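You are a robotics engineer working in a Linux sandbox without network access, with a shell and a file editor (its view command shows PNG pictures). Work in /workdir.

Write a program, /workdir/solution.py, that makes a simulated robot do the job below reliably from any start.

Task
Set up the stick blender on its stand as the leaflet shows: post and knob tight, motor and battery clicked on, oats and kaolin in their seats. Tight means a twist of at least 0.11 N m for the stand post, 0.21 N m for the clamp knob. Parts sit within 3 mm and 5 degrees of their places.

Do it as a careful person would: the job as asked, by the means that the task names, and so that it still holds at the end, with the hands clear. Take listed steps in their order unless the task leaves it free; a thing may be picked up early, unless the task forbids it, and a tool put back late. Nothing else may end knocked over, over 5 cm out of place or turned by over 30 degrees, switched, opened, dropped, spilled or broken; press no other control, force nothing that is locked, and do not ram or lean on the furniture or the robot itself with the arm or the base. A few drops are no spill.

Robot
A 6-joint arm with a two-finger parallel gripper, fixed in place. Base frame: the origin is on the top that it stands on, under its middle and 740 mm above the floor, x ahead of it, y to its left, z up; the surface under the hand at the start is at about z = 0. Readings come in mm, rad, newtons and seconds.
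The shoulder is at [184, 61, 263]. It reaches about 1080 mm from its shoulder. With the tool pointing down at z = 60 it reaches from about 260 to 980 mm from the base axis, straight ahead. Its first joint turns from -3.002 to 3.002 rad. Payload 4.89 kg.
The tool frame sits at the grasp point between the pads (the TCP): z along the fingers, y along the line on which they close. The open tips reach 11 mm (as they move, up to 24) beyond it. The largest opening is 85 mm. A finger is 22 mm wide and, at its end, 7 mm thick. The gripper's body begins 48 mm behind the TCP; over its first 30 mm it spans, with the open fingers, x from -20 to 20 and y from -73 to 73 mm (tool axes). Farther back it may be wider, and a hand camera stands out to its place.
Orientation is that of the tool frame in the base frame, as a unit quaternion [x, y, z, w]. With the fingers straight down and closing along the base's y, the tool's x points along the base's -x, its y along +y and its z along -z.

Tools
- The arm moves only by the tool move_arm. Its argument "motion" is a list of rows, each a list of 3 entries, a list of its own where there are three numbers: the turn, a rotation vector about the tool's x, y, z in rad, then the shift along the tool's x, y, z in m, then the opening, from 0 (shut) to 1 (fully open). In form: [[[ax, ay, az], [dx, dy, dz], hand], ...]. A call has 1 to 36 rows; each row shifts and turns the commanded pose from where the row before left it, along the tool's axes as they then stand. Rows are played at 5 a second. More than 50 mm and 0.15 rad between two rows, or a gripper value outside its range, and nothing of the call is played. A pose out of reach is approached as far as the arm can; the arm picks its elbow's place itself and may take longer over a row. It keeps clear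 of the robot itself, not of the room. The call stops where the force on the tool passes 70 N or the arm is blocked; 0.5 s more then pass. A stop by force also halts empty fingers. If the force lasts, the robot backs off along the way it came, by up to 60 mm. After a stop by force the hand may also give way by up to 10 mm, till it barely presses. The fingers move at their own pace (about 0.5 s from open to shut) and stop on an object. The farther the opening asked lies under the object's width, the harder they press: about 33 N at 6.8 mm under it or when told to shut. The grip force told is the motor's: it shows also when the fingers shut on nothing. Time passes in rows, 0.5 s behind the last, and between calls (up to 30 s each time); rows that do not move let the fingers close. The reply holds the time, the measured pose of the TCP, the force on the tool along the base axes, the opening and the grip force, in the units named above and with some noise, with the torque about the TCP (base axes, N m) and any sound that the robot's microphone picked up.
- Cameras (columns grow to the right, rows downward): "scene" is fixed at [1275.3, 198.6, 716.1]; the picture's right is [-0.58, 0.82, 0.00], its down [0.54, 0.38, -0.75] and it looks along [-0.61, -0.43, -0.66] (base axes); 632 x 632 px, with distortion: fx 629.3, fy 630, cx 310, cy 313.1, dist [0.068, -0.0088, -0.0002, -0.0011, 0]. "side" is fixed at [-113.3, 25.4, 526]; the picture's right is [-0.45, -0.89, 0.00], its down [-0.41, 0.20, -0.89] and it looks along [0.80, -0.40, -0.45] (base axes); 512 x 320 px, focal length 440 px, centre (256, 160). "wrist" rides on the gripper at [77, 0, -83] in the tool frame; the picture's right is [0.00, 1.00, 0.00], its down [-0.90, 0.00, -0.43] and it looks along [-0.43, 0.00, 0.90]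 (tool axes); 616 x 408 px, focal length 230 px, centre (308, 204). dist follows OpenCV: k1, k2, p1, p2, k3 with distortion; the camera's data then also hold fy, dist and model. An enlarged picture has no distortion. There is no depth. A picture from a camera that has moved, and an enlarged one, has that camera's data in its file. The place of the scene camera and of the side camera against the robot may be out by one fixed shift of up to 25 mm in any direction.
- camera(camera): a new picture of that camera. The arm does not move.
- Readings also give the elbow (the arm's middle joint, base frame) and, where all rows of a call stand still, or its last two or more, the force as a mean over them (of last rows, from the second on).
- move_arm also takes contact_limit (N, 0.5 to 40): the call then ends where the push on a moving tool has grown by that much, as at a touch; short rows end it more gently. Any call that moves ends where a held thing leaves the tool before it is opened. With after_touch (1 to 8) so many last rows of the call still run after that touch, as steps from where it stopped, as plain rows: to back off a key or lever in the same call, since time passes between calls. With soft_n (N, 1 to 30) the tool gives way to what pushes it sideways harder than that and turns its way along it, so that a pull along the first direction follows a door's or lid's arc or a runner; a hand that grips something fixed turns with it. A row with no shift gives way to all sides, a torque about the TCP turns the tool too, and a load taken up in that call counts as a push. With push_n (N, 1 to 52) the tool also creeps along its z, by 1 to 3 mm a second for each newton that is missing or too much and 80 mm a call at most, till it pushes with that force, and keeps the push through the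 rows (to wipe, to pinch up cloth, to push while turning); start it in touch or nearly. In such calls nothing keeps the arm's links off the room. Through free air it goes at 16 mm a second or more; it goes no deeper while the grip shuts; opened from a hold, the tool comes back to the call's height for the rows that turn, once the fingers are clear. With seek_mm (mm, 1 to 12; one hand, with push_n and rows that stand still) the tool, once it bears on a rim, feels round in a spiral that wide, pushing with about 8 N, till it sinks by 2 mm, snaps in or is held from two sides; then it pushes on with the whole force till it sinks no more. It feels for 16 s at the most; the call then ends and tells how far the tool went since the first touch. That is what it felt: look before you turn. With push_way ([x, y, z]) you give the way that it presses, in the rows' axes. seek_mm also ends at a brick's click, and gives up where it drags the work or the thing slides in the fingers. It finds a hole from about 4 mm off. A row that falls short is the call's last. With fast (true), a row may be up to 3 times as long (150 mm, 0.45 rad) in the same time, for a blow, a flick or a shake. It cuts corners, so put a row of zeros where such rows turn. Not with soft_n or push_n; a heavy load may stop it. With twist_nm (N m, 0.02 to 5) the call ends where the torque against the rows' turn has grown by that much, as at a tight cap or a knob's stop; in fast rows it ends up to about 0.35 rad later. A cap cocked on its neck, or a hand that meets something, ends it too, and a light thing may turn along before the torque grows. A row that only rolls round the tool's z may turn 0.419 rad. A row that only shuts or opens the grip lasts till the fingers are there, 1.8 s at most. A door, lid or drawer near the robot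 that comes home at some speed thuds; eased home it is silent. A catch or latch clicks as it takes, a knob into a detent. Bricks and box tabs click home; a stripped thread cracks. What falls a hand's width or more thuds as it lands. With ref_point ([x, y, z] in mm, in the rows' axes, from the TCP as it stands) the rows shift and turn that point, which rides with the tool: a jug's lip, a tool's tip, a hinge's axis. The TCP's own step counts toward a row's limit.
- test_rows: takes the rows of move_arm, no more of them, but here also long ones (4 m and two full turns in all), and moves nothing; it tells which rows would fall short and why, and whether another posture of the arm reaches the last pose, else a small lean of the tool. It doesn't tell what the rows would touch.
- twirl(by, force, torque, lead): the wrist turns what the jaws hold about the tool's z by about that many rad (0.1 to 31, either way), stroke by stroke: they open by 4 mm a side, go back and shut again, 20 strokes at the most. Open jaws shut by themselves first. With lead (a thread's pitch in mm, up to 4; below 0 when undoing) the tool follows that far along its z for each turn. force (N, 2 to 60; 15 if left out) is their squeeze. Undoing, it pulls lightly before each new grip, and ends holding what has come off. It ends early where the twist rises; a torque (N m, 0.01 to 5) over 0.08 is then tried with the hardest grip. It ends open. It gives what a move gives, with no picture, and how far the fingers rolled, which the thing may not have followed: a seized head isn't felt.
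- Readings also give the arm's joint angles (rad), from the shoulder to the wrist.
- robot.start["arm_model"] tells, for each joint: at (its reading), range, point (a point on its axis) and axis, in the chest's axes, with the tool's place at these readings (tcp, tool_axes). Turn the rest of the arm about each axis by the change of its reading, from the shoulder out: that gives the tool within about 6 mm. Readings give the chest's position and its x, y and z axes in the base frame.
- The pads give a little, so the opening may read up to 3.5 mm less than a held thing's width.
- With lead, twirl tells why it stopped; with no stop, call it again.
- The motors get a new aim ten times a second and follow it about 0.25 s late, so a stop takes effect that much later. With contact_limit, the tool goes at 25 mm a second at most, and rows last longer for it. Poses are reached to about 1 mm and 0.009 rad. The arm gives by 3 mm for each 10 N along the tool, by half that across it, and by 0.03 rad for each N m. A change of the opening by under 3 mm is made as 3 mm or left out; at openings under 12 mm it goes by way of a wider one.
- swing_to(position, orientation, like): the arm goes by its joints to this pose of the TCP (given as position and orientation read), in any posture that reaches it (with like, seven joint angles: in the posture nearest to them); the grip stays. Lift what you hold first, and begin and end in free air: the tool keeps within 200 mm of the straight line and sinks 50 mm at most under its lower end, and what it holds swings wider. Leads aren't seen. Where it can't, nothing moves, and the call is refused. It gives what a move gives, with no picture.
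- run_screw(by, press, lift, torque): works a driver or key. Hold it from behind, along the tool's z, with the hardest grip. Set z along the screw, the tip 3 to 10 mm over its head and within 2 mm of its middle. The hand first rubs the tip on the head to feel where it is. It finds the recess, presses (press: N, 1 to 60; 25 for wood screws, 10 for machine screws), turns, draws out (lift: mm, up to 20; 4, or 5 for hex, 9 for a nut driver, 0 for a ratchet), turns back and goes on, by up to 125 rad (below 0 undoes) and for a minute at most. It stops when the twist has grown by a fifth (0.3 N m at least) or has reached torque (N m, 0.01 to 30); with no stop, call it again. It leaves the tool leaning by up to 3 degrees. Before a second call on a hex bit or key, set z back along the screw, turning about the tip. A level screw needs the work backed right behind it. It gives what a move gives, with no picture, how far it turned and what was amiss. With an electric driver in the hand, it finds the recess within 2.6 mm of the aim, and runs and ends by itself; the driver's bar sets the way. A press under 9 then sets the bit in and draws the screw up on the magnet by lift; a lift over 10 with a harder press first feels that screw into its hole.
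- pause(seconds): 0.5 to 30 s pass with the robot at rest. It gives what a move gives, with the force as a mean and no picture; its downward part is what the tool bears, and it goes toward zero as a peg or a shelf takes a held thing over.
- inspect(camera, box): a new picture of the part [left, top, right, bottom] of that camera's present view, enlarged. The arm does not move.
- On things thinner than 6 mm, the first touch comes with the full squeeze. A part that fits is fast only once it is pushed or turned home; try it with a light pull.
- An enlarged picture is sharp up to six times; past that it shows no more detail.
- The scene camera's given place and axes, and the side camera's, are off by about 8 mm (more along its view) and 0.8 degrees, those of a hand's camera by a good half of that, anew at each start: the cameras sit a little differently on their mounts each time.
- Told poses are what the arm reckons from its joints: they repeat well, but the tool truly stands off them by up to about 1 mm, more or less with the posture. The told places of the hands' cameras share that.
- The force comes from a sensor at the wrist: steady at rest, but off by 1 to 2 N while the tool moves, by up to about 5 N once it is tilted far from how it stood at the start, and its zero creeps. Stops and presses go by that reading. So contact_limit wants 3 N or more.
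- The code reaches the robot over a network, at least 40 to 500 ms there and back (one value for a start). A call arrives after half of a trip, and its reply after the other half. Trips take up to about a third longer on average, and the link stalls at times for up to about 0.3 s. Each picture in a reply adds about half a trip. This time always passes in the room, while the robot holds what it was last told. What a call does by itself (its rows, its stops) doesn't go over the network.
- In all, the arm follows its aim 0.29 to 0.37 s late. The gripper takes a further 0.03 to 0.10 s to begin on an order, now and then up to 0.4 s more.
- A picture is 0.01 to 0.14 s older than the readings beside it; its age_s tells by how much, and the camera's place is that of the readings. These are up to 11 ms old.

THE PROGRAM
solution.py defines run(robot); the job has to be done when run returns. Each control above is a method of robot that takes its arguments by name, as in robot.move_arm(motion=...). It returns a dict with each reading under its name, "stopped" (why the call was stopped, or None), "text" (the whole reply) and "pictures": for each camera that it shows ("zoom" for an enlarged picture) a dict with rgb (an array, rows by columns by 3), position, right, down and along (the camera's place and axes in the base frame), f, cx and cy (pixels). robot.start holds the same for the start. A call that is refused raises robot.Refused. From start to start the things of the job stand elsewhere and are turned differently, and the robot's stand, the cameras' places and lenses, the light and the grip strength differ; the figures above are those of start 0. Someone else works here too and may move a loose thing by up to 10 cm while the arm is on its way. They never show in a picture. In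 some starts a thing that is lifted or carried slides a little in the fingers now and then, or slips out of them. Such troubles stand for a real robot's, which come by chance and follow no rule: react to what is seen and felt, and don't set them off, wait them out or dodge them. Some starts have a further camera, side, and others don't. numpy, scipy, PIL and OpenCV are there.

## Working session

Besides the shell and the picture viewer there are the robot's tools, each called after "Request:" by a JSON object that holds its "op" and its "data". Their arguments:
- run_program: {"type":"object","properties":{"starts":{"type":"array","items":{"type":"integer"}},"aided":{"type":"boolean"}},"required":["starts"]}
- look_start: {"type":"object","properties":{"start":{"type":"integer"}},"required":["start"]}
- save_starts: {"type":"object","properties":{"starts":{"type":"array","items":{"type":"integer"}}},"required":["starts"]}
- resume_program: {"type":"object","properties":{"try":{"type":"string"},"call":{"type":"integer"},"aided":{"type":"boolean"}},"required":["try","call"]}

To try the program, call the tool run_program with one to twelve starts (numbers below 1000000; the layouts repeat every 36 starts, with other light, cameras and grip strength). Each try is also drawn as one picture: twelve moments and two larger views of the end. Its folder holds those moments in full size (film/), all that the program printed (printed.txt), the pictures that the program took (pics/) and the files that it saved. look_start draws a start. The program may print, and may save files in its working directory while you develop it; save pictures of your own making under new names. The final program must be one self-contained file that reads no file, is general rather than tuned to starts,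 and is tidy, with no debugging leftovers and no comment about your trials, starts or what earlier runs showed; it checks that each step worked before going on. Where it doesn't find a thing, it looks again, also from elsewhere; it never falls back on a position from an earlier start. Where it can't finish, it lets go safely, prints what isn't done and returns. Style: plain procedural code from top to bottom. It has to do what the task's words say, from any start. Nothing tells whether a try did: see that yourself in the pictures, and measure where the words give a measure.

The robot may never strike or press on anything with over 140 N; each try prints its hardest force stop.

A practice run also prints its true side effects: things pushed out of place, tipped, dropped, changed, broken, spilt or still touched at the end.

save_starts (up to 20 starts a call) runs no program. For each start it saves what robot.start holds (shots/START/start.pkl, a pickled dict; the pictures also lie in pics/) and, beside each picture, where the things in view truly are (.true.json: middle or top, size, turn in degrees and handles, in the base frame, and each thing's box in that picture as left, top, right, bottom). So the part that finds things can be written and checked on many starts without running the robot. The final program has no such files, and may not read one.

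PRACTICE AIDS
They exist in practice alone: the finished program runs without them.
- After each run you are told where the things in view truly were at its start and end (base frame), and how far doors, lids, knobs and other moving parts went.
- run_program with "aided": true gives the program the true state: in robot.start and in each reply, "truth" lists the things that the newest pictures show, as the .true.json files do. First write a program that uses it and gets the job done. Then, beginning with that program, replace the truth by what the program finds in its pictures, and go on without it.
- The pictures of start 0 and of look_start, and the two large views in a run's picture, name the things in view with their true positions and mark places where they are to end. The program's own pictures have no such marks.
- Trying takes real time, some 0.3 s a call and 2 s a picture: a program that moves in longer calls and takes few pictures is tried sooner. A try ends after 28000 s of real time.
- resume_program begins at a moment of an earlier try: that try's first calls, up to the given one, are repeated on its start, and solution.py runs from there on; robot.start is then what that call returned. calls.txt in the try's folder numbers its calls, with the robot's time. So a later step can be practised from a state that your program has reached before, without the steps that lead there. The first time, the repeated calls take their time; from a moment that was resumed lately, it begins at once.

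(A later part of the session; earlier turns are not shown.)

```bash
cd /workdir; cat src/a_head.py src/b_room.py src/c_move.py
```

```text
"""Sets up the stick blender on its stand, in the order of the leaflet.

Lengths are in mm, angles in rad, poses are 4 x 4 matrices in the base frame.
A part's own frame has its origin in the middle of its foot and z along its axis.
"""
import itertools

import cv2
import numpy as np
from scipy.optimize import least_squares
from scipy.spatial.transform import Rotation

# ---------------------------------------------------------------- the robot

SHOULDER = np.array([60.0, 0.0, 263.0])
UPPER_ARM, FOREARM, WRIST_SIDE, WRIST_OUT, TOOL_LENGTH = 425.0, 392.2, 134.0, 99.8, 242.1
JOINT_LOW = np.array([-2.06, -1.2, 0.07, -0.6, 0.4, -2.95])
JOINT_HIGH = np.array([1.9, 1.9, 2.74, 4.4, 2.74, 2.95])
CAMERA_AT = np.array([76.9, 0.0, -82.3])
CAMERA_AXES = np.array([[0.0, -0.90259, -0.43051], [1.0, 0.0, 0.0], [0.0, -0.43051, 0.90259]])
FULL_OPENING = 85.0

# ---------------------------------------------------------------- the parts

# Outlines of the turned parts from foot to top: radius, height, whether a line shows there.
OUTLINES = {
    "post": [(16, 0, 1), (16, 6, 1), (11, 6, 1), (11, 148.7, 1), (7, 148.7, 1), (7, 160.5, 1),
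             (5.5, 162.5, 0), (3.9, 162.5, 0), (3.9, 172, 0), (2, 176, 0)],
    "shaft": [(28, 0.5, 1), (28, 10, 0), (26.3, 17, 0), (21.5, 28, 0), (11.3, 41, 0), (7, 50, 0), (7, 124, 0),
              (17, 139.5, 0), (17, 164, 1), (15, 166, 1), (11, 166, 1), (11, 177, 1), (8, 180, 1)],
    "lid": [(49, 0, 0), (49, 6.5, 0), (58, 6.5, 0), (58, 9.5, 1), (24, 11.5, 1), (24, 34, 1), (18.4, 34, 1)],
    "knob": [(11, 0, 0), (11, 5.5, 0), (16.8, 5.5, 1), (16.6, 18.5, 1), (9, 20.5, 0), (2, 21, 0)],
    "motor": [(23, 0, 1), (23, 15.2, 1), (23, 70.2, 1), (22.8, 104.3, 1), (12, 104.3, 1), (12, 112.6, 1), (9.7, 116, 1)],
    "battery": [(23, 0, 1), (23, 11.7, 1), (23, 29.6, 1), (23, 33.7, 1), (23, 39.5, 1), (20, 44, 1)],
    "oats": [(23.5, 1, 1), (23.5, 43, 0), (24.1, 43, 1), (24, 54.7, 1)],
    "kaolin": [(23.5, 1, 1), (23.5, 43, 0), (24.1, 43, 1), (24, 54.7, 1)],
}
# Half of the jug's rim from the spout's tip to where it turns into a circle; the handle is at +x.
SPOUT = [(-100.5, 0, 120), (-98.5, 3.5, 120), (-94, 5.3, 120), (-85, 7.5, 120), (-75, 11, 120), (-65, 17, 120),
         (-55, 26, 120), (-45, 35, 120), (-35, 42.5, 120), (-25, 47.8, 120), (-13.5, 50.7, 120)]
JUG_RIM, JUG_FOOT, JUG_HEIGHT = 52.4, 42.2, 120.0
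HOLDER_SPAN, HOLDER_HEIGHT = 85.0, 14.0
PLATE_HALF, PLATE_TOP, RING_TOP = (117.5, 85.0), 16.0, 24.0
JUG_SEAT, STUD, OATS_SEAT, KAOLIN_SEAT = (-57.6, -25.0), (-57.6, 60.0), (80.6, -36.0), (80.6, 46.1)

# Upright cylinders that enclose each part: x, y, radius, bottom, top.
HULLS = {
    "post": [(0, 0, 16, 0, 6), (0, 0, 11, 0, 149), (0, 0, 7, 149, 163), (0, 0, 4, 163, 176)],
    "jug": [(0, 0, 48, 0, 60), (0, 0, 54, 60, 120), (-52, 0, 22, 70, 120), (-84, 0, 17, 100, 120),
            (66, 0, 12, 98, 116), (85, 0, 8, 40, 112)],
    "shaft": [(0, 0, 28, 0, 28), (0, 0, 20, 28, 46), (0, 0, 7, 46, 125), (0, 0, 17, 125, 164), (0, 0, 11, 164, 180)],
    "lid": [(0, 0, 58, 0, 11), (0, 0, 24, 11, 34)],
    "holder": [(0, 0, 26, 0, 14), (0, 35, 9, 0, 14), (0, 48, 9, 0, 14), (0, 61, 9, 0, 14), (0, 85, 15.5, 0, 14)],
    "knob": [(0, 0, 17, 0, 21)],
    "motor": [(0, 0, 23, 0, 104), (0, 0, 11.5, 104, 116)],
    "battery": [(0, 0, 23, 0, 44)],
    "oats": [(0, 0, 24, 0, 55)],
    "kaolin": [(0, 0, 24, 0, 55)],
}
HEIGHTS = {"base": 200.0, "leaflet": 400.0, **{name: max(piece[4] for piece in hull) for name, hull in HULLS.items()}, "holder": 120.0}

# Where the parts are held: width, the height of the pads' aim with how far the TCP stays behind it, height of the middle.
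WIDTHS = {"post": 22, "jug": 4, "shaft": 34, "lid": 48, "holder": 18, "knob": 33.5, "motor": 46, "battery": 46,
          "oats": 48, "kaolin": 48}
GRIP_HEIGHTS = {"post": (136, 0), "shaft": (153, 3), "lid": (24, 12), "knob": (12, 14), "motor": (82, 0), "battery": (28, 3),
                "oats": (36, 3), "kaolin": (36, 3)}
MIDDLES = {"post": 84, "shaft": 150, "lid": 24, "knob": 12, "motor": 48, "battery": 24, "oats": 30, "kaolin": 30}

# The leaflet's steps: where on the base each part ends and how high, from how far above it is brought in,
# and how far above its seat it is still free.
STEPS = {
    "post": (STUD, 16.0, 35, 18), "jug": (JUG_SEAT, 16.0, 25, 12), "shaft": (JUG_SEAT, 20.0, 135, 6),
    "lid": (JUG_SEAT, 130.0, 85, 74), "holder": (JUG_SEAT, 164.2, 48, 40), "knob": (STUD, 178.5, 28, 16),
    "motor": (JUG_SEAT, 186.0, 30, 16), "battery": (JUG_SEAT, 290.5, 27, 15),
    "oats": (OATS_SEAT, 16.0, 22, 10), "kaolin": (KAOLIN_SEAT, 16.0, 22, 10),
}
# Screwed parts: the twist to be given and the length of the thread. The post gets more than the knob,
# which would else turn it on and take the holder along.
THREADS = {"post": (0.36, 3.5), "knob": (0.27, 7.0)}
PITCH = 1.25
CLICKED = ("motor", "battery")
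# The motor's buttons lie along its x, at these heights.
BUTTON_RADIUS, BUTTON_HEIGHTS = 24.0, (78.0, 93.0)
BACK_OFF, NEAR, LIFT, TALLEST = 75.0, 32.0, 40.0, 182.0
UP = np.array([0.0, 0.0, 1.0])

# Colours as brightness, redness and yellowness against the table's wood: their middles and spreads.
COLOURS = {
    "wood": ((-0.1, 0, 0), (0.7, 0.055, 0.085)), "blue": ((-0.15, -0.58, -0.48), (0.6, 0.2, 0.1)),
    "teal": ((-0.3, -0.35, -0.3), (0.6, 0.12, 0.07)), "green": ((-0.9, -0.62, -0.27), (1.2, 0.35, 0.11)),
    "red": ((-0.6, 0.75, -0.18), (0.9, 0.4, 0.2)), "gold": ((-0.45, 0.08, 0.5), (0.6, 0.12, 0.28)),
    "white": ((0.3, -0.12, -0.23), (0.36, 0.06, 0.07)), "black": ((-1.4, -0.12, -0.24), (0.9, 0.12, 0.17)),
    "grey": ((0, -0.1, -0.2), (0.6, 0.08, 0.1)), "misty": ((-0.05, -0.06, -0.19), (0.3, 0.045, 0.065)),
}
# The colours of a standing part, in rings: middle, radius, height, colour and weight (below 0 where it must not show).
TOP_COLOURS = {
    "base": [((10, 0), 0, 16, "teal", 0.05), ((10, 60), 12, 16, "teal", 0.1), ((20, -65), 12, 16, "teal", 0.1),
             ((-100, 60), 12, 16, "teal", 0.1), (JUG_SEAT, 28, 16, "teal", 0.2), (JUG_SEAT, 47, 24, "black", 0.25),
             (OATS_SEAT, 27, 24, "gold", 0.1), (OATS_SEAT, 27, 24, "teal", -0.1), (KAOLIN_SEAT, 27, 24, "white", 0.2),
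             ((0, 100), 8, 16, "teal", -0.1), ((0, -100), 8, 16, "teal", -0.1)],
    "lid": [((0, 0), 48, 8, "blue", 1), ((0, 0), 68, 8, "blue", -1)],
    "knob": [((0, 0), 11, 16, "red", 1), ((0, 0), 26, 16, "red", -1)],
    "oats": [((0, 0), 17, 56, "gold", 1), ((0, 0), 34, 56, "gold", -1)],
    "kaolin": [((0, 0), 17, 56, "white", 1), ((0, 0), 34, 56, "white", -1)],
    "battery": [((0, 0), 0, 44, "black", 0.3), ((0, 0), 16, 44, "black", 0.7), ((0, 0), 34, 44, "black", -1)],
    "motor": [((0, 0), 18, 104, "black", 0.6), ((0, 0), 0, 112, "gold", 0.2), ((0, 0), 0, 40, "odd", 0.2),
              ((0, 0), 34, 104, "black", -0.6)],
    "holder": [((0, 0), 22, 8, "black", 0.5), ((0, 46), 3, 8, "black", 0.25), ((0, HOLDER_SPAN), 11, 8, "black", 0.25),
               ((0, 0), 0, 8, "black", -0.3), ((22, 50), 3, 8, "black", -0.25), ((-22, 50), 3, 8, "black", -0.25)],
    "shaft": [((0, 0), 4, 176, "black", 0.6), ((0, 0), 22, 176, "black", -0.6), ((0, 0), 14, 8, "odd", 0.3),
              ((0, 0), 0, 144, "odd", 0.1), ((0, 0), 0, 80, "odd", 0.1), ((0, 0), 45, 0, "odd", -0.2)],
    "post": [((0, 0), 12, 8, "odd", 0.4), ((0, 0), 4, 64, "odd", 0.15), ((0, 0), 4, 120, "odd", 0.15),
             ((0, 0), 4, 152, "odd", 0.3), ((0, 0), 28, 8, "odd", -0.55), ((0, 0), 24, 152, "odd", -0.4)],
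    "jug": [((0, 0), 30, 0, "misty", 0.6), ((0, 0), 25, 48, "misty", 0.2), ((0, 0), 25, 96, "misty", 0.2),
            ((0, 0), 58, 0, "wood", 0.3), ((0, 0), 58, 0, "misty", -0.3)],
}
# The colours along a lying part: height and colour.
SIDE_COLOURS = {
    "post": [(height, "odd") for height in (4, 25, 50, 75, 100, 125, 145, 158)],
    "motor": [(7, "green"), (30, "odd"), (55, "odd"), (79, "black"), (96, "black")],
    "shaft": [(8, "odd"), (25, "odd"), (70, "odd"), (105, "odd"), (150, "odd"), (173, "black")],
    "battery": [(6, "green"), (20, "black"), (38, "black")],
    "knob": [(8, "red"), (16, "red")],
    "oats": [(10, "odd"), (30, "odd"), (49, "gold")],
    "kaolin": [(10, "odd"), (30, "odd"), (49, "white")],
}

# What the program knows while it runs.
state = {}


# ---------------------------------------------------------------- poses

def unit(v):
    return v / np.maximum(np.linalg.norm(v, axis=-1, keepdims=True), 1e-12)


def pose(shift=(0, 0, 0), turn=(0, 0, 0)):
    """The pose with this origin and rotation vector; either may be a list of them."""
    shift, turn = np.broadcast_arrays(np.asarray(shift, float), np.asarray(turn, float))
    T = np.zeros(shift.shape[:-1] + (4, 4))
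    T[..., :3, :3] = Rotation.from_rotvec(turn.reshape(-1, 3).copy()).as_matrix().reshape(shift.shape + (3,))
    T[..., :3, 3] = shift
    T[..., 3, 3] = 1
    return T


def spin(angle):
    return pose(turn=np.asarray(angle, float)[..., None] * UP)


def raised(T, height):
    return pose(np.asarray(height, float)[..., None] * UP) @ T


def inverse(T):
    return np.linalg.inv(T)


def carry(T, points):
    """Points of the frame T in its parent frame."""
    return np.asarray(points, float) @ np.swapaxes(T[..., :3, :3], -1, -2) + T[..., None, :3, 3]


def turn_of(T):
    return Rotation.from_matrix(T[..., :3, :3]).as_rotvec()


def heading(T):
    return np.arctan2(T[1, 0], T[0, 0])


def lean(T):
    return np.arccos(np.clip(T[2, 2], -1, 1))


def upright(T):
    return lean(T) < 0.3


def lying(name):
    """The pose of a turned part that has rolled onto its side, with its middle over the origin."""
    outline = np.array(OUTLINES[name], float)
    tilts = np.radians(np.arange(50, 130, 0.1))
    depth = (outline[:, :1] * np.sin(tilts) - (outline[:, 1:2] - MIDDLES[name]) * np.cos(tilts)).max(0)
    dips = np.flatnonzero((depth[1:-1] <= depth[:-2]) & (depth[1:-1] <= depth[2:])) + 1
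    best = dips[np.abs(tilts[dips] - np.pi / 2).argmin()]
    return pose((0, 0, depth[best]), (0, tilts[best], 0)) @ pose((0, 0, -MIDDLES[name]))


def wrap(angle):
    return (angle + np.pi) % (2 * np.pi) - np.pi


def grid(*axes):
    return np.array(list(itertools.product(*axes)), float)


# A leaflet's frame has its origin in the middle of its lower edge and y toward its back; the board leans back.
LEAFLET_HALF = np.array([210.0, 148.5])
LEAFLET_BOARD = pose(turn=(1.1, 0, 0)) @ pose((0, LEAFLET_HALF[1], 0))


# ---------------------------------------------------------------- the arm's geometry

def arm_points(q):
    """Elbow, first wrist joint, sideways direction and outward direction of the wrist for joint angles q."""
    swing, shoulder, elbow, wrist = (q[..., k, None] for k in range(4))
    ahead = np.cos(swing) * (1, 0, 0) + np.sin(swing) * (0, 1, 0)
    at_elbow = SHOULDER + UPPER_ARM * (ahead * np.sin(shoulder) + UP * np.cos(shoulder))
    at_wrist = at_elbow + FOREARM * (ahead * np.sin(shoulder + elbow) + UP * np.cos(shoulder + elbow))
    pitch = wrist - shoulder - elbow
    return at_elbow, at_wrist, np.cross(UP, ahead), ahead * np.cos(pitch) + UP * np.sin(pitch)


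def tool_at(q):
    _, at_wrist, side, out = arm_points(q)
    z = np.cross(side, out) * np.sin(q[..., 4, None]) + side * np.cos(q[..., 4, None])
    x = np.cross(out, z) * np.sin(q[..., 5, None]) - out * np.cos(q[..., 5, None])
    T = pose(at_wrist + WRIST_SIDE * side + WRIST_OUT * out + TOOL_LENGTH * z)
    T[..., :3, :3] = np.stack([x, np.cross(z, x), z], -1)
    return T


def joints_for(T):
    """Joint angles for tool poses, elbow up, and whether they lie in the usable range."""
    x, z = T[..., :3, 0], T[..., :3, 2]
    centre = T[..., :3, 3] - TOOL_LENGTH * z - SHOULDER
    away = np.maximum(np.hypot(centre[..., 0], centre[..., 1]), WRIST_SIDE)
    swing = np.arctan2(centre[..., 1], centre[..., 0]) - np.arcsin(WRIST_SIDE / away)
    ahead = np.stack([np.cos(swing), np.sin(swing), 0 * swing], -1)
    side = np.cross(UP, ahead)
    out = unit(np.cross(z, side))
    wrist = centre - WRIST_OUT * out
    far, high = (wrist * ahead).sum(-1), wrist[..., 2]
    bend = np.clip((far ** 2 + high ** 2 - UPPER_ARM ** 2 - FOREARM ** 2) / (2 * UPPER_ARM * FOREARM), -1, 1)
    elbow = np.arccos(bend)
    shoulder = np.arctan2(far, high) - np.arctan2(FOREARM * np.sin(elbow), UPPER_ARM + FOREARM * bend)
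    q = np.stack([swing, shoulder, elbow, np.arctan2(out[..., 2], (out * ahead).sum(-1)) + shoulder + elbow,
                  np.arccos(np.clip((z * side).sum(-1), -1, 1)),
                  np.arctan2((x * np.cross(out, z)).sum(-1), -(x * out).sum(-1))], -1)
    return q, ((q > JOINT_LOW) & (q < JOINT_HIGH)).all(-1)


def tip_reach(width):
    """How far the finger tips stand beyond the TCP at this opening."""
    return np.sqrt(57.15 ** 2 - (width / 2 - 5.2) ** 2) - 32.8


def finger_balls(width, tip):
    """Balls (x, y, z, radius) that fill the two fingers in the tool frame."""
    half = width / 2
    rows = [(7.5, half + 3.5, tip - 3.5, 4), (0, half + 3.5, tip - 3.5, 4), (6.5, half + 4.5, tip - 12, 5.5),
            (5.5, half + 7, tip - 22, 7), (5, half + 9, tip - 34, 9.5), (4, half + 13, tip - 47, 13)]
    return np.unique([(a * x, b * y, z, r) for x, y, z, r in rows for a in (-1, 1) for b in (-1, 1)], axis=0)


def hand_balls(width):
    """Balls that fill the gripper behind its fingers, with the camera."""
    half = width / 2
    rows = [(0, 0.7 * half + 24, -50, 20), (0, 0.25 * half + 42, -76, 22), (0, 16, -68, 20), (0, 0, -68, 20),
            (0, 0, -105, 42), (0, 0, -140, 44), (0, 0, -180, 45), (80, 0, -90, 25), (54, 0, -108, 14), (-52, 0, -105, 22)]
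    return np.unique([(x, b * y, z, r) for x, y, z, r in rows for b in (-1, 1)], axis=0)


def tool_balls(width, shut_to=None):
    """The whole gripper at this opening; with shut_to, its tips as far out as they get while they close."""
    return np.vstack([finger_balls(width, tip_reach(width if shut_to is None else shut_to)), hand_balls(width)])


def part_balls(name, T):
    """Balls that fill a part at the pose T."""
    balls = []
    for x, y, radius, bottom, top in HULLS[name]:
        size = min(radius, (top - bottom) / 2, 18.0)
        count = 1 if radius - size < 3 else int(np.clip(4 * radius / size, 6, 14))
        ring = (radius - size if count > 1 else 0) * np.exp(2j * np.pi * np.arange(count) / count)
        for z in np.linspace(bottom + size, top - size, int(np.ceil((top - bottom - 2 * size) / (1.5 * size))) + 1):
            balls += [(x + k.real, y + k.imag, z, size if count > 1 else min(radius, size + 2)) for k in ring]
    balls = np.array(balls)
    return np.c_[carry(T, balls[:, :3]), balls[:, 3]]


def loaded_balls(width):
    """The gripper with what it holds."""
    return np.vstack([tool_balls(width)] + [part_balls(*held) for held in [state["held"]] if held])


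# ---------------------------------------------------------------- free room

def box(T, size):
    """A box of this size round the origin of T."""
    return inverse(T), np.asarray(size, float) / 2


def cylinders_of(name, T):
    return [(carry(T, [(x, y, (bottom + top) / 2)])[0], T[:3, 2], radius, (top - bottom) / 2)
            for x, y, radius, bottom, top in HULLS[name]]


def room(without=()):
    """The boxes and cylinders of all that stands about; while a part's place is unknown, it may stand anywhere."""
    boxes = [box(pose((30, -25, 60)), (300, 400, 90)), box(pose((-85, -160, 500)), (70, 70, 1000))] + state["fixtures"]
    if state["unknown"] and "unknown" not in without:
        boxes.append(box(pose(), (4000, 4000, 2 * TALLEST)))
    cylinders = list(state["clutter"])
    for name, T in state["poses"].items():
        if name == "base" and name not in without:
            boxes.append(box(T @ pose((0, 0, RING_TOP / 2)), (2 * PLATE_HALF[0], 2 * PLATE_HALF[1], RING_TOP)))
        elif name not in without:
            cylinders += cylinders_of(name, T)
    return boxes, cylinders


def distance(points, things):
    """From each point to the nearest of these things; below zero inside one."""
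    flat = points.reshape(-1, 3).astype(np.float32)
    nearest = np.full(len(flat), 1e4, np.float32)
    boxes, cylinders = things
    for T, half in boxes:
        out = np.abs(flat @ np.float32(T[:3, :3].T) + np.float32(T[:3, 3])) - np.float32(half)
        deepest = np.maximum(np.maximum(out[:, 0], out[:, 1]), out[:, 2])
        out = np.maximum(out, 0)
        nearest = np.minimum(nearest, np.sqrt(np.einsum("ij,ij->i", out, out)) + np.minimum(deepest, 0))
    for middle, axis, radius, half in cylinders:
        off = flat - np.float32(middle)
        along = off @ np.float32(axis)
        side = np.sqrt(np.maximum(np.einsum("ij,ij->i", off, off) - along ** 2, 0)) - np.float32(radius)
        end = np.abs(along) - np.float32(half)
        nearest = np.minimum(nearest, np.hypot(np.maximum(side, 0), np.maximum(end, 0)) + np.minimum(np.maximum(side, end), 0))
    return nearest.reshape(points.shape[:-1])


def near(things, points, reach):
    """Those of the things that may come within reach of the points."""
    low, high = points.reshape(-1, 3).min(0) - reach, points.reshape(-1, 3).max(0) + reach
    return things[0], [piece for piece in things[1]
                       if np.linalg.norm(piece[0] - np.clip(piece[0], low, high)) < np.hypot(piece[2], piece[3])]


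def clearance(tools, balls, things, wide_floor=False):
    """The least gap that hand, load and arm leave at each tool pose; -1000 where the arm can't take it.

    With wide_floor, the finger tips' gap to the table, whose height is well known, counts tenfold.
    """
    q, usable = joints_for(tools)
    gaps = np.full(usable.shape, -1000.0)
    if not usable.any():
        return gaps
    tools, (elbow, wrist, side, out) = tools[usable], arm_points(q[usable])
    hand = carry(tools, balls[:, :3])
    centre = wrist + WRIST_SIDE * side + WRIST_OUT * out
    arm = np.stack([centre, centre - 50 * out, centre - 110 * out, wrist + 60 * side, wrist - 10 * side]
                   + [wrist + share * (elbow - wrist) for share in (0.2, 0.4, 0.6, 0.8, 1.0)], 1)
    floor = hand[..., 2] - balls[:, 3]
    if wide_floor:
        floor = np.where(balls[:, 3] < 8, 10 * (floor - 1), floor - 3)
    least = np.minimum(distance(hand, near(things, hand, 90)) - balls[:, 3], floor)
    least = np.minimum(least.min(1), np.minimum(distance(arm, near(things, arm, 110)), arm[..., 2]).min(1) - 66)
    for start, end, radius in ((wrist, elbow, 52), (SHOULDER + 138 * side, elbow + 138 * side, 72),
                               (0 * side + SHOULDER, 0 * side + SHOULDER - 160 * UP, 80)):
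        off, link = hand - start[:, None], (end - start)[:, None]
        share = np.clip((off * link).sum(-1, keepdims=True) / (link * link).sum(-1, keepdims=True), 0, 1)
        least = np.minimum(least, (np.linalg.norm(off - share * link, axis=-1) - balls[:, 3]).min(1) - radius + 10)
    gaps[usable] = least
    return gaps


# ---------------------------------------------------------------- moving the arm

class Trouble(Exception):
    """A step did not go as planned."""


def take_in(reply):
    """Notes the readings of a reply."""
    state["reply"] = reply
    state["tool"] = pose(reply["position"], Rotation.from_quat(reply["orientation"]).as_rotvec())
    return reply


def straight(start, end, step=45.0, angle=0.14):
    """Tool poses along the straight way from start to end, a row apart."""
    turn, shift = turn_of(inverse(start) @ end), end[:3, 3] - start[:3, 3]
    count = max(1, int(np.ceil(max(np.linalg.norm(shift) / step, np.linalg.norm(turn) / angle) - 1e-6)))
    share = np.arange(1, count + 1)[:, None] / count
    return pose(share * shift) @ start @ pose(turn=share * turn)


def swung(start, end):
    """Tool poses along the way on which all joints turn evenly, a row apart."""
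    first, last = joints_for(np.array([start, end]))[0]
    fine = tool_at(first + np.linspace(0, 1, 241)[:, None] * (last - first))
    steps = inverse(fine[:-1]) @ fine[1:]
    length = np.r_[0, np.cumsum(np.maximum(np.linalg.norm(steps[:, :3, 3], axis=1) / 44,
                                           np.linalg.norm(turn_of(steps), axis=1) / 0.135))]
    share = np.interp(np.linspace(0, length[-1], max(1, int(np.ceil(length[-1]))) + 1)[1:], length, np.linspace(0, 1, 241))
    return tool_at(first + share[:, None] * (last - first))


def rows_for(way):
    steps = inverse(np.concatenate([[state["aim"]], way[:-1]])) @ way
    opening = float(np.clip(state["opening"] / FULL_OPENING, 0, 1))
    return [[turn.tolist(), (step[:3, 3] / 1000).tolist(), opening] for turn, step in zip(turn_of(steps), steps)]


def follow(way, rest=0, **options):
    """Plays the tool poses and then rests for some rows; True if the whole way was gone."""
    way = np.concatenate([way] + [way[-1:]] * rest)
    for first in range(0, len(way), 36):
        piece = way[first:first + 36]
        reply = take_in(state["robot"].move_arm(motion=rows_for(piece), **options))
        cut_short = bool(reply["stopped"]) or "out of reach" in reply["text"]
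        state["aim"] = state["tool"] if cut_short or "push_n" in options else piece[-1]
        if cut_short:
            return False
    return True


def move(target, step=45.0, rest=0, **options):
    return follow(straight(state["aim"], target, step), rest, **options)


def settle(target):
    """Goes to the target and makes up for what the arm stays off it."""
    move(target, rest=2)
    for _ in range(3):
        off = inverse(state["tool"]) @ target
        if np.linalg.norm(off[:3, 3]) < 0.25 and np.linalg.norm(turn_of(off)) < 0.0015:
            return
        if np.linalg.norm(off[:3, 3]) > 4:
            raise Trouble("the arm does not get to its aim")
        move(state["aim"] @ off, rest=2)


def set_opening(width, rest=0):
    state["opening"] = width
    follow(np.array([state["aim"]]), rest)
    return state["reply"]["grip_width"]


def aloft(T, height, radius):
    """The pose T lifted to this height and drawn in to where the arm holds it with ease."""
    T = raised(T, max(height - T[2, 3], 0))
    outward = unit((T[:3, 3] - SHOULDER) * (1, 1, 0))
    away = (T[:3, 3] - SHOULDER) @ outward
    shifts = min(away, radius) - away + np.array(sorted(np.arange(-300, 301, 15), key=abs))
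    options = pose(shifts[:, None] * outward) @ T
    q, usable = joints_for(options)
    usable &= (q[:, 2] > 0.3) & (q[:, 2] < 2.55)
    return options[usable.argmax()] if usable.any() else T


def route(start, goal, balls, things):
    """A way through free air from start to goal, over the top of all that may have been moved; or None."""
    ends = clearance(np.array([start, goal]), balls, things)
    hang = max((T[2, 3] - carry(T, balls[:, :3])[:, 2] + balls[:, 3]).max() for T in (start, goal))
    ways = [swung(start, goal)]
    for more, radius in ((20, 2000), (90, 2000), (170, 2000), (260, 2000), (40, 700), (150, 620), (270, 560)):
        for leave, arrive in itertools.product((0, 90), repeat=2):
            first, last = start @ pose((0, 0, -leave)), goal @ pose((0, 0, -arrive))
            stops = [start] + [first] * bool(leave) + [aloft(first, TALLEST + hang + more, radius)]
            later = [aloft(last, TALLEST + hang + more, radius)] + [last] * bool(arrive) + [goal]
            if joints_for(np.array(stops[1:] + later))[1].all():
                ways.append(np.concatenate([straight(a, b) for a, b in zip(stops, stops[1:])] + [swung(stops[-1], later[0])]
                                           + [straight(a, b) for a, b in zip(later, later[1:])]))
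    best, best_margin = None, -1e9
    for way in sorted(ways, key=len):
        whole = np.concatenate([[start], way])
        dense = np.stack([(2 * whole[:-1] + whole[1:]) / 3, (whole[:-1] + 2 * whole[1:]) / 3, whole[1:]], 1).reshape(-1, 4, 4)
        dense[:, :3, :3] = Rotation.from_matrix(dense[:, :3, :3]).as_matrix()
        if np.abs(np.diff(joints_for(whole)[0], axis=0)).max() > 0.6:
            continue
        gaps = clearance(dense, balls, things)
        gone, left = (np.linalg.norm(dense[:, :3, 3] - T[:3, 3], axis=1) for T in (start, goal))
        least = np.minimum(np.minimum(ends[0] - 2 + 0.1 * gone, ends[1] - 2 + 0.1 * left), 8)
        wanted = np.minimum(np.minimum(ends[0] - 2 + 0.3 * gone, ends[1] - 2 + 0.3 * left), 35)
        between = np.min([np.linalg.norm(dense[:, :2, 3] - T[:2, 3], axis=1) for T in (start, goal)], 0) > 60
        low = (carry(dense[between], balls[:, :3])[..., 2] - balls[:, 3] < TALLEST).any()
        margin = min((gaps - wanted).min(), 0) - 6 * low
        if (gaps >= np.maximum(least, -200)).all() and margin > best_margin:
            best, best_margin = way, margin
        if best_margin == 0:
            break
    return best


def travel(goal, rest=2, insist=True):
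    """Takes the hand, and what it holds, through free air to the goal; False if there is no way."""
    state["aim"] = state["tool"]
    way = route(state["tool"], goal, loaded_balls(state["reply"]["grip_width"]), room(without=("unknown",)))
    if way is None and insist:
        raise Trouble("there is no free way for the arm")
    if way is not None and not follow(way, rest):
        raise Trouble("the arm was stopped on its way")
    return way is not None
```

```bash
cd /workdir; cat src/d_edges.py src/e_see.py
```

```text
# ---------------------------------------------------------------- the lines that a part shows

def circle(middle, radius, height):
    """Points on a level circle, their tangents and the outward directions."""
    count = int(np.clip(radius * 2, 16, 90))
    angle = np.arange(count) * 2 * np.pi / count
    out = np.stack([np.cos(angle), np.sin(angle), 0 * angle], 1)
    return np.r_[middle, height] + radius * out, np.cross(UP, out), out


def stroke(start, end, step=4.0):
    start, end = np.asarray(start, float), np.asarray(end, float)
    count = int(np.clip(np.linalg.norm(end - start) / step, 1, 24))
    share = (np.arange(count)[:, None] + 0.5) / count
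    return start + share * (end - start), np.tile(unit(end - start), (count, 1))


def flanks(low, high, eye):
    """The two lines along which the eye grazes the cone between two (radius, height) pairs."""
    slope = (high[0] - low[0]) / (high[1] - low[1])
    share = (low[0] + slope * (eye[2] - low[1])) / max(np.hypot(eye[0], eye[1]), 1e-6)
    lines = []
    if abs(share) < 0.97:
        for side in (-1, 1):
            angle = np.arctan2(eye[1], eye[0]) + side * np.arccos(share)
            out = np.array([np.cos(angle), np.sin(angle), 0])
            lines.append(stroke(low[0] * out + low[1] * UP, high[0] * out + high[1] * UP, 3.0))
    return lines


def turned_lines(name, eye):
    outline = np.array(OUTLINES[name], float)
    lines = [circle((0, 0), radius, height)[:2] for radius, height, shows in outline if shows]
    for low, high in zip(outline, outline[1:]):
        if high[1] - low[1] > 3:
            lines += flanks(low, high, eye)
    points, tangents = (np.concatenate(x) for x in zip(*lines))
    rays = points[:, None] + unit(eye - points)[:, None] * np.geomspace(1, 170, 22)[:, None]
    girth = np.interp(rays[..., 2], outline[:, 1] + np.arange(len(outline)) * 1e-3, outline[:, 0], 0, 0)
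    seen = (np.hypot(rays[..., 0], rays[..., 1]) > girth - 0.15).all(1)
    return points[seen], tangents[seen]


def ring_lines(middle, outer, lip, bore, bottom, top, eye):
    """A ring with a chamfered bore, seen from above."""
    lines = [circle(middle, outer, top)[:2], circle(middle, lip, top)[:2]]
    points, tangents, out = circle(middle, outer, bottom)
    near = (unit(eye - points) * out).sum(1) > 0.15
    lines.append((points[near], tangents[near]))
    points, tangents, out = circle(middle, bore, bottom)
    ray = eye - points
    leaves = points + ray * ((top - bottom) / ray[:, 2:])
    far = ((ray * out).sum(1) < 0) & (np.linalg.norm(leaves[:, :2] - middle, axis=1) < bore)
    return lines + [(points[far], tangents[far])]


def base_lines(eye):
    lines = ring_lines(JUG_SEAT, 50.1, 46.6, 43.7, PLATE_TOP, RING_TOP, eye)
    for seat in (OATS_SEAT, KAOLIN_SEAT):
        lines += ring_lines(seat, 30.1, 26.6, 24.2, PLATE_TOP, RING_TOP, eye)[:2]
    (x, y), edge = PLATE_HALF, PLATE_TOP - 0.6
    for side in (-1, 1):
        lines.append(stroke((14 - x, side * y, edge), (x - 14, side * y, edge)))
        lines.append(stroke((side * x, 14 - y, edge), (side * x, y - 14, edge)))
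    return tuple(np.concatenate(x) for x in zip(*lines))


def holder_lines(eye):
    lines = ring_lines((0, 0), 26.0, 20.7, 18.4, 0, HOLDER_HEIGHT, eye)
    lines += ring_lines((0, HOLDER_SPAN), 15.2, 9.3, 7.6, 0, HOLDER_HEIGHT, eye)
    points, tangents = (np.concatenate(x) for x in zip(*lines))
    free = (np.abs(points[:, 0]) > 10) | (points[:, 1] < 23) | (points[:, 1] > 74.5)
    lines = [(points[free], tangents[free])]
    for x in (-9, 9):
        height = HOLDER_HEIGHT if (eye[0] - x) * x < 0 else 0
        lines.append(stroke((x, 27, height), (x, 70, height), 2.5))
    return tuple(np.concatenate(x) for x in zip(*lines))


def jug_rim():
    """Points along the middle of the rim, once round."""
    angle = np.radians(np.arange(97.5, 0, -7.5))
    half = np.vstack([SPOUT, np.stack([JUG_RIM * np.cos(angle), JUG_RIM * np.sin(angle), 0 * angle + JUG_HEIGHT], 1)])
    return np.vstack([half, [(JUG_RIM, 0, JUG_HEIGHT)], half[:0:-1] * (1, -1, 1)]) + 1.5 * UP


def jug_lines(eye):
    rim = jug_rim()
    points = np.vstack([rim, (rim + np.roll(rim, -1, 0)) / 2])
    tangents = unit(np.vstack([np.roll(rim, -1, 0) - np.roll(rim, 1, 0), np.roll(rim, -1, 0) - rim]))
    across = unit(np.cross(tangents, eye - points))
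    lines = [(points + side * across, tangents) for side in (-1.15, 1.15)]
    lines.append(circle((0, 0), JUG_FOOT, 1.0)[:2])
    for points, tangents in flanks((JUG_FOOT, 0), (JUG_RIM + 0.5, JUG_HEIGHT), eye):
        if points[0, 0] > -15:
            lines.append((points, tangents))
    return tuple(np.concatenate(x) for x in zip(*lines))


def leaflet_lines(eye):
    corners = carry(LEAFLET_BOARD, np.c_[LEAFLET_HALF * [(-1, -1), (1, -1), (1, 1), (-1, 1)], np.zeros(4)])
    return tuple(np.concatenate(x) for x in zip(*map(stroke, corners, np.roll(corners, 1, 0))))


def lines_of(name, eye):
    """Points on the lines that the part shows to an eye in its frame, and their tangents."""
    special = {"base": base_lines, "holder": holder_lines, "jug": jug_lines, "leaflet": leaflet_lines}
    return special[name](eye) if name in special else turned_lines(name, eye)


# ---------------------------------------------------------------- fitting those lines to pictures

def pixels(view, points):
    local = (points - view["at"]) @ view["axes"]
    return view["f"] * local[..., :2] / np.maximum(local[..., 2:], 1.0) + view["middle"]


def sample(image, uv, outside=0.0):
    flat = np.clip(uv.reshape(-1, 2), -10, 5000).astype(np.float32)
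    padded = np.pad(flat, ((0, -len(flat) % 512), (0, 0))).reshape(-1, 512, 2)
    values = cv2.remap(image, padded, None, cv2.INTER_LINEAR, borderValue=(outside,) * 4)
    return values.reshape(-1, *image.shape[2:])[:len(flat)].reshape(uv.shape[:-1] + image.shape[2:])


def in_picture(view, uv, border=4):
    height, width = view["lab"].shape[:2]
    return (uv > border).all(-1) & (uv[..., 0] < width - border) & (uv[..., 1] < height - border)


def normals(view, points, tangents):
    along = unit(pixels(view, points + 0.1 * tangents) - pixels(view, points))
    return np.stack([-along[..., 1], along[..., 0]], -1)


def zoom_at(view, points):
    """Pixels for each mm."""
    return view["f"] / max(np.median((points - view["at"]) @ view["axes"][:, 2]), 30.0)


def nearest_edges(view, points, tangents, reach):
    """For each point the edge that the picture shows across its line, and how clear that is (0 to 1)."""
    uv, across, scale = pixels(view, points), normals(view, points, tangents), zoom_at(view, points)
    span = max(reach * scale, 1.5)
    step = max(0.5, span / 16)
    offsets = np.arange(-np.ceil(span / step) - 2, np.ceil(span / step) + 3) * step
    line = uv[:, None] + offsets[:, None] * across[:, None]
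    along = across[:, None, ::-1] * (1, -1)
    colours = np.mean([sample(view["lab"], line + k * along) for k in (-3, -1.5, 0, 1.5, 3)], 0)
    slope = np.linalg.norm(colours[:, 2:] - colours[:, :-2], axis=2) / (2 * step)
    before, middle, after = slope[:, :-2], slope[:, 1:-1], slope[:, 2:]
    clear = np.where((middle >= before) & (middle > after), middle ** 2 / (middle ** 2 + view["grain"] ** 2), 0)
    pick = (clear * middle ** 0.3 * np.exp(-(offsets[2:-2] / span) ** 2)).argmax(1)[:, None]
    before, middle, after, clear = (np.take_along_axis(x, pick, 1)[:, 0] for x in (before, middle, after, clear))
    found = offsets[2:-2][pick[:, 0]] + step * np.clip(
        0.5 * (before - after) / np.minimum(before - 2 * middle + after, -1e-6), -1, 1)
    return uv + found[:, None] * across, across / scale, clear


def edge_scores(view, points, tangents, poses, blur):
    """How well the picture bears out the lines at each of many poses, with a leeway of blur mm."""
    placed = carry(poses, points)
    sigma = max(0.5 * blur * zoom_at(view, placed[len(poses) // 2]), 0.7)
    smooth = cv2.GaussianBlur(view["lab"], (0, 0), sigma)
    uv = pixels(view, placed)
    across = normals(view, placed, tangents @ np.swapaxes(poses[:, :3, :3], 1, 2))
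    slope = np.linalg.norm(sample(smooth, uv + sigma * across) - sample(smooth, uv - sigma * across), axis=-1)
    return (in_picture(view, uv, sigma + 2) * slope / (slope + 6.0)).sum(1)


def visible_lines(name, T, view):
    points, tangents = lines_of(name, carry(inverse(T), [view["at"]])[0])
    placed = carry(T, points)
    keep = in_picture(view, pixels(view, placed)) & ~hidden(view, placed, name)
    return points[keep], tangents[keep]


def fit(name, T, views, pivot, spread, search=None, blur=2.0):
    """The pose near T at which the part fits the pictures best, and the share of its lines found there.

    The pose may shift and turn in the frame pivot by about spread (x, y, z and the three turns).
    search lists such changes to be tried first.
    """
    spread = np.asarray(spread, float)
    free = spread > 0
    part = inverse(pivot) @ T

    def placed(change):
        return pivot @ pose(change[..., :3], change[..., 3:]) @ part

    def misfit(values, matches):
        trial = np.zeros(6)
        trial[free] = values
        T = placed(trial)
        gaps = [((pixels(view, carry(T, points)) - uv) * across).sum(1) * clear
                for view, points, uv, across, clear in matches]
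        return np.concatenate(gaps + [np.repeat(0.08 * values / spread[free], 12)])

    starts = [(np.zeros(6), min(blur, 1.2) if search is not None else blur)]
    if search is not None:
        score = np.zeros(len(search))
        for view in views:
            points, tangents = visible_lines(name, T, view)
            thin = max(1, len(points) // 160)
            if len(points) > 10:
                score += thin * edge_scores(view, points[::thin], tangents[::thin], placed(search), blur)
        marks = carry(placed(search), [(0, 0, 0), (0, 0, HEIGHTS[name]), (HEIGHTS[name] / 2, 0, 0)])
        for _ in range(3):
            best = score.argmax()
            starts.append((search[best].copy(), blur))
            score[np.linalg.norm(marks - marks[best], axis=2).max(1) < 2.2 * blur] = -1
    results = [(0.0, 0.0, T)]
    for change, leeway in starts:
        for reach in (1.5 * leeway, leeway, 1.2, 0.8):
            matches = []
            for view in views:
                points, tangents = visible_lines(name, placed(change), view)
                if len(points) > 10:
                    now = placed(change)
                    matches.append((view, points) + nearest_edges(view, carry(now, points), tangents @ now[:3, :3].T, reach))
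            if not matches:
                break
            change[free] = least_squares(misfit, change[free], loss="cauchy", f_scale=0.3 * reach, args=(matches,),
                                         x_scale=np.array([1, 1, 1, 0.01, 0.01, 0.01])[free], max_nfev=6).x
        else:
            found = []
            for view, points, uv, across, clear in matches:
                gap = ((pixels(view, carry(placed(change), points)) - uv) * across).sum(1)
                found.append(clear * np.exp(-(gap / (0.45 + 0.5 * np.linalg.norm(across[0]))) ** 2))
            found = np.concatenate(found)
            share = found.sum() / (len(found) + 15)
            results.append((share - 0.004 * np.sum((change[free] / spread[free]) ** 2) ** 0.5, share, placed(change)))
    _, share, T = max(results, key=lambda result: result[0])
    return T, share


# ---------------------------------------------------------------- pictures

def corrected(view):
    """The view with the hand camera's measured seat put in for the told one."""
    seat = state["seat"]
    at = view["told_at"] - state["told_shift"] + view["told_axes"] @ seat[:3]
    return dict(view, at=at, axes=view["told_axes"] @ pose(turn=seat[3:])[:3, :3])


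def as_view(picture):
    axes = Rotation.from_matrix(np.stack([picture["right"], picture["down"], picture["along"]], 1)).as_matrix()
    lab = cv2.GaussianBlur(cv2.cvtColor(np.float32(picture["rgb"]) / 255, cv2.COLOR_RGB2Lab), (0, 0), 0.8)
    grain = np.median(np.linalg.norm(lab[:, 2:] - lab[:, :-2], axis=2)) / 2
    at = np.array(picture["position"], float)
    return {"rgb": np.asarray(picture["rgb"]), "lab": lab, "grain": 0.35 + 1.6 * grain, "f": picture["f"],
            "middle": np.array([picture["cx"], picture["cy"]]) - 0.5, "at": at, "axes": axes, "told_at": at, "told_axes": axes,
            "fingers": np.zeros((0, 4))}


def look(points=None, margin=12.0):
    """A picture of the hand camera; with points, enlarged to the part that shows them."""
    robot, tool = state["robot"], state["tool"]
    picture = None
    if points is not None:
        whole = state["robot"].start["pictures"]["wrist"]
        size = np.array(np.shape(whole["rgb"])[1::-1], float)
        guess = {"at": carry(tool, [CAMERA_AT])[0], "axes": tool[:3, :3] @ CAMERA_AXES, "f": whole["f"], "middle": size / 2}
        uv = np.clip(pixels(guess, points), 0, size)
        half = (np.ptp(uv, axis=0) / 2 + margin * zoom_at(guess, points) + 4)
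        half = size / 2 * np.clip((half / (size / 2)).max(), 1 / 6, 1)
        middle = np.clip((uv.min(0) + uv.max(0)) / 2, half, size - half)
        if half[0] < 0.45 * size[0]:
            picture = robot.inspect(camera="wrist", box=[int(k) for k in np.r_[middle - half, middle + half]])["pictures"]["zoom"]
    if picture is None:
        picture = robot.camera(camera="wrist")["pictures"]["wrist"]
    view = as_view(picture)
    turned = view["axes"] @ CAMERA_AXES.T
    view["shift"] = view["at"] - turned @ CAMERA_AT - tool[:3, 3]
    view["tool"] = pose(view["at"] - state["told_shift"] - turned @ CAMERA_AT, Rotation.from_matrix(turned).as_rotvec())
    balls = tool_balls(state["reply"]["grip_width"])
    balls = balls[(balls[:, 2] > -80) & (balls[:, 0] < 30)]
    view["fingers"] = np.c_[carry(view["tool"], balls[:, :3]), balls[:, 3]]
    view["held"] = state["held"] and (state["held"][0], view["tool"] @ state["held"][1])
    return corrected(view)


def behind_fingers(view, points):
    ray = unit(points - view["at"])
    off = view["fingers"][:, :3] - view["at"]
    along = ray @ off.T
    miss = (off ** 2).sum(1) - along ** 2
    nearer = along < np.linalg.norm(points - view["at"], axis=-1, keepdims=True) + 2
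    return ((miss < (view["fingers"][:, 3] + 1) ** 2) & nearer).any(-1)


def hidden(view, points, name):
    """Which points of the named part lie behind the fingers or behind another thing."""
    boxes, cylinders = room(without=(name, "jug", "base", "unknown"))
    cylinders = cylinders[len(state["clutter"]):]
    if view.get("held") and view["held"][0] not in (name, "jug"):
        cylinders += cylinders_of(*view["held"])
    reach = np.linalg.norm(view["at"] - points, axis=1, keepdims=True)
    rays = points[:, None] + unit(view["at"] - points)[:, None] * np.minimum(np.arange(3, 240, 8.0), reach - 5)[..., None]
    return (distance(rays, (boxes, cylinders)) < -0.5).any(1) | behind_fingers(view, points)


def corners_of(name, T):
    """Points that span the part."""
    if name == "base":
        return carry(T, grid((-PLATE_HALF[0], PLATE_HALF[0]), (-PLATE_HALF[1], PLATE_HALF[1]), (PLATE_TOP,)))
    return carry(T, np.vstack([circle((x, y), radius, z)[0][::4] for x, y, radius, *ends in HULLS[name] for z in ends]))


def facing(bearing, tilt=0.0, roll=0.0):
    """The tool's turn with the camera on the near side, leaning by tilt toward the bearing and rolled."""
    return spin(bearing) @ pose(turn=(0, np.pi - tilt, 0)) @ spin(roll)


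def bearing_of(point):
    return np.arctan2(point[1] - SHOULDER[1], point[0] - SHOULDER[0])


def calibrate(views):
    """Measures the hand camera's seat, and the base, from pictures of the base taken from several sides."""
    state["told_shift"] = np.mean([view["shift"] for view in views], 0)
    base = state["poses"]["base"]
    search = grid(np.arange(-15, 16, 3.0), np.arange(-15, 16, 3.0), [0], [0], [0], np.arange(-0.06, 0.061, 0.03))
    matches = []
    for view in map(corrected, views):
        T, _ = fit("base", base, [view], base, (10, 10, 0, 0, 0, 0.1), search, blur=4.0)
        T, share = fit("base", T, [view], T, (5, 5, 6, 0.01, 0.01, 0.02), blur=3.0)
        points, tangents = visible_lines("base", T, view)
        if share > 0.5:
            matches.append((view, points) + nearest_edges(view, carry(T, points), tangents @ T[:3, :3].T, 0.8))
    if len(matches) < 5:
        return False

    def misfit(values, bound):
        state["seat"] = values[3:9]
        T = base @ pose((*values[:2], 0), (0, 0, values[2]))
        errors = [values[3:9] / (3, 3, 3, 0.006, 0.006, 0.006), values[9:] / 0.3]
        for (view, points, uv, across, clear), stray in zip(matches, values[9:].reshape(-1, 3)):
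            gaps = ((pixels(corrected(view), carry(T, points) + stray) - uv) * across).sum(1) * clear
            errors.append(bound * np.arctan(gaps / bound) * 30 / np.sqrt(len(points)))
        return np.concatenate(errors)

    values = np.zeros(9 + 3 * len(matches))
    for bound in (20.0, 0.6):
        values = least_squares(misfit, values, x_scale="jac", args=(bound,), max_nfev=12).x
    state["seat"] = values[3:9]
    state["poses"]["base"] = base @ pose((*values[:2], 0), (0, 0, values[2]))
    return np.abs(values[9:]).max() < 1.5


def measure_base():
    """Looks at the base from many sides."""
    middle = state["poses"]["base"][:3, 3]
    views = []
    for roll, pitch, sway, ahead, aside, away in (
            (2.7, 0, 0, 20, -100, 260), (2.7, -0.5, 0, 0, 0, 260), (1.4, 0, 0, 20, 0, 230), (1.4, 0.5, 0, 0, 0, 260),
            (0, 0, 0, 40, -130, 270), (0, 0, 0.5, 0, 0, 240), (0, 0.5, 0, 0, 0, 240), (0, 0, -0.5, 0, 0, 240),
            (0, 0, 0, 40, 130, 270), (-1.5, 0.4, 0, 0, 0, 260), (-1.5, 0, 0, -20, 0, 340)):
        for more in (0, 40, 90):
            goal = pose(middle) @ facing(bearing_of(middle), 0, roll) @ pose(turn=(sway, pitch, 0))
            goal = aloft(goal @ pose((ahead, aside, -away - more)), 0, 2000)
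            if clearance(goal[None], tool_balls(FULL_OPENING), room())[0] > 22 and travel(goal, rest=3, insist=False):
                views.append(look(corners_of("base", state["poses"]["base"])))
                break
    return calibrate(views)
```

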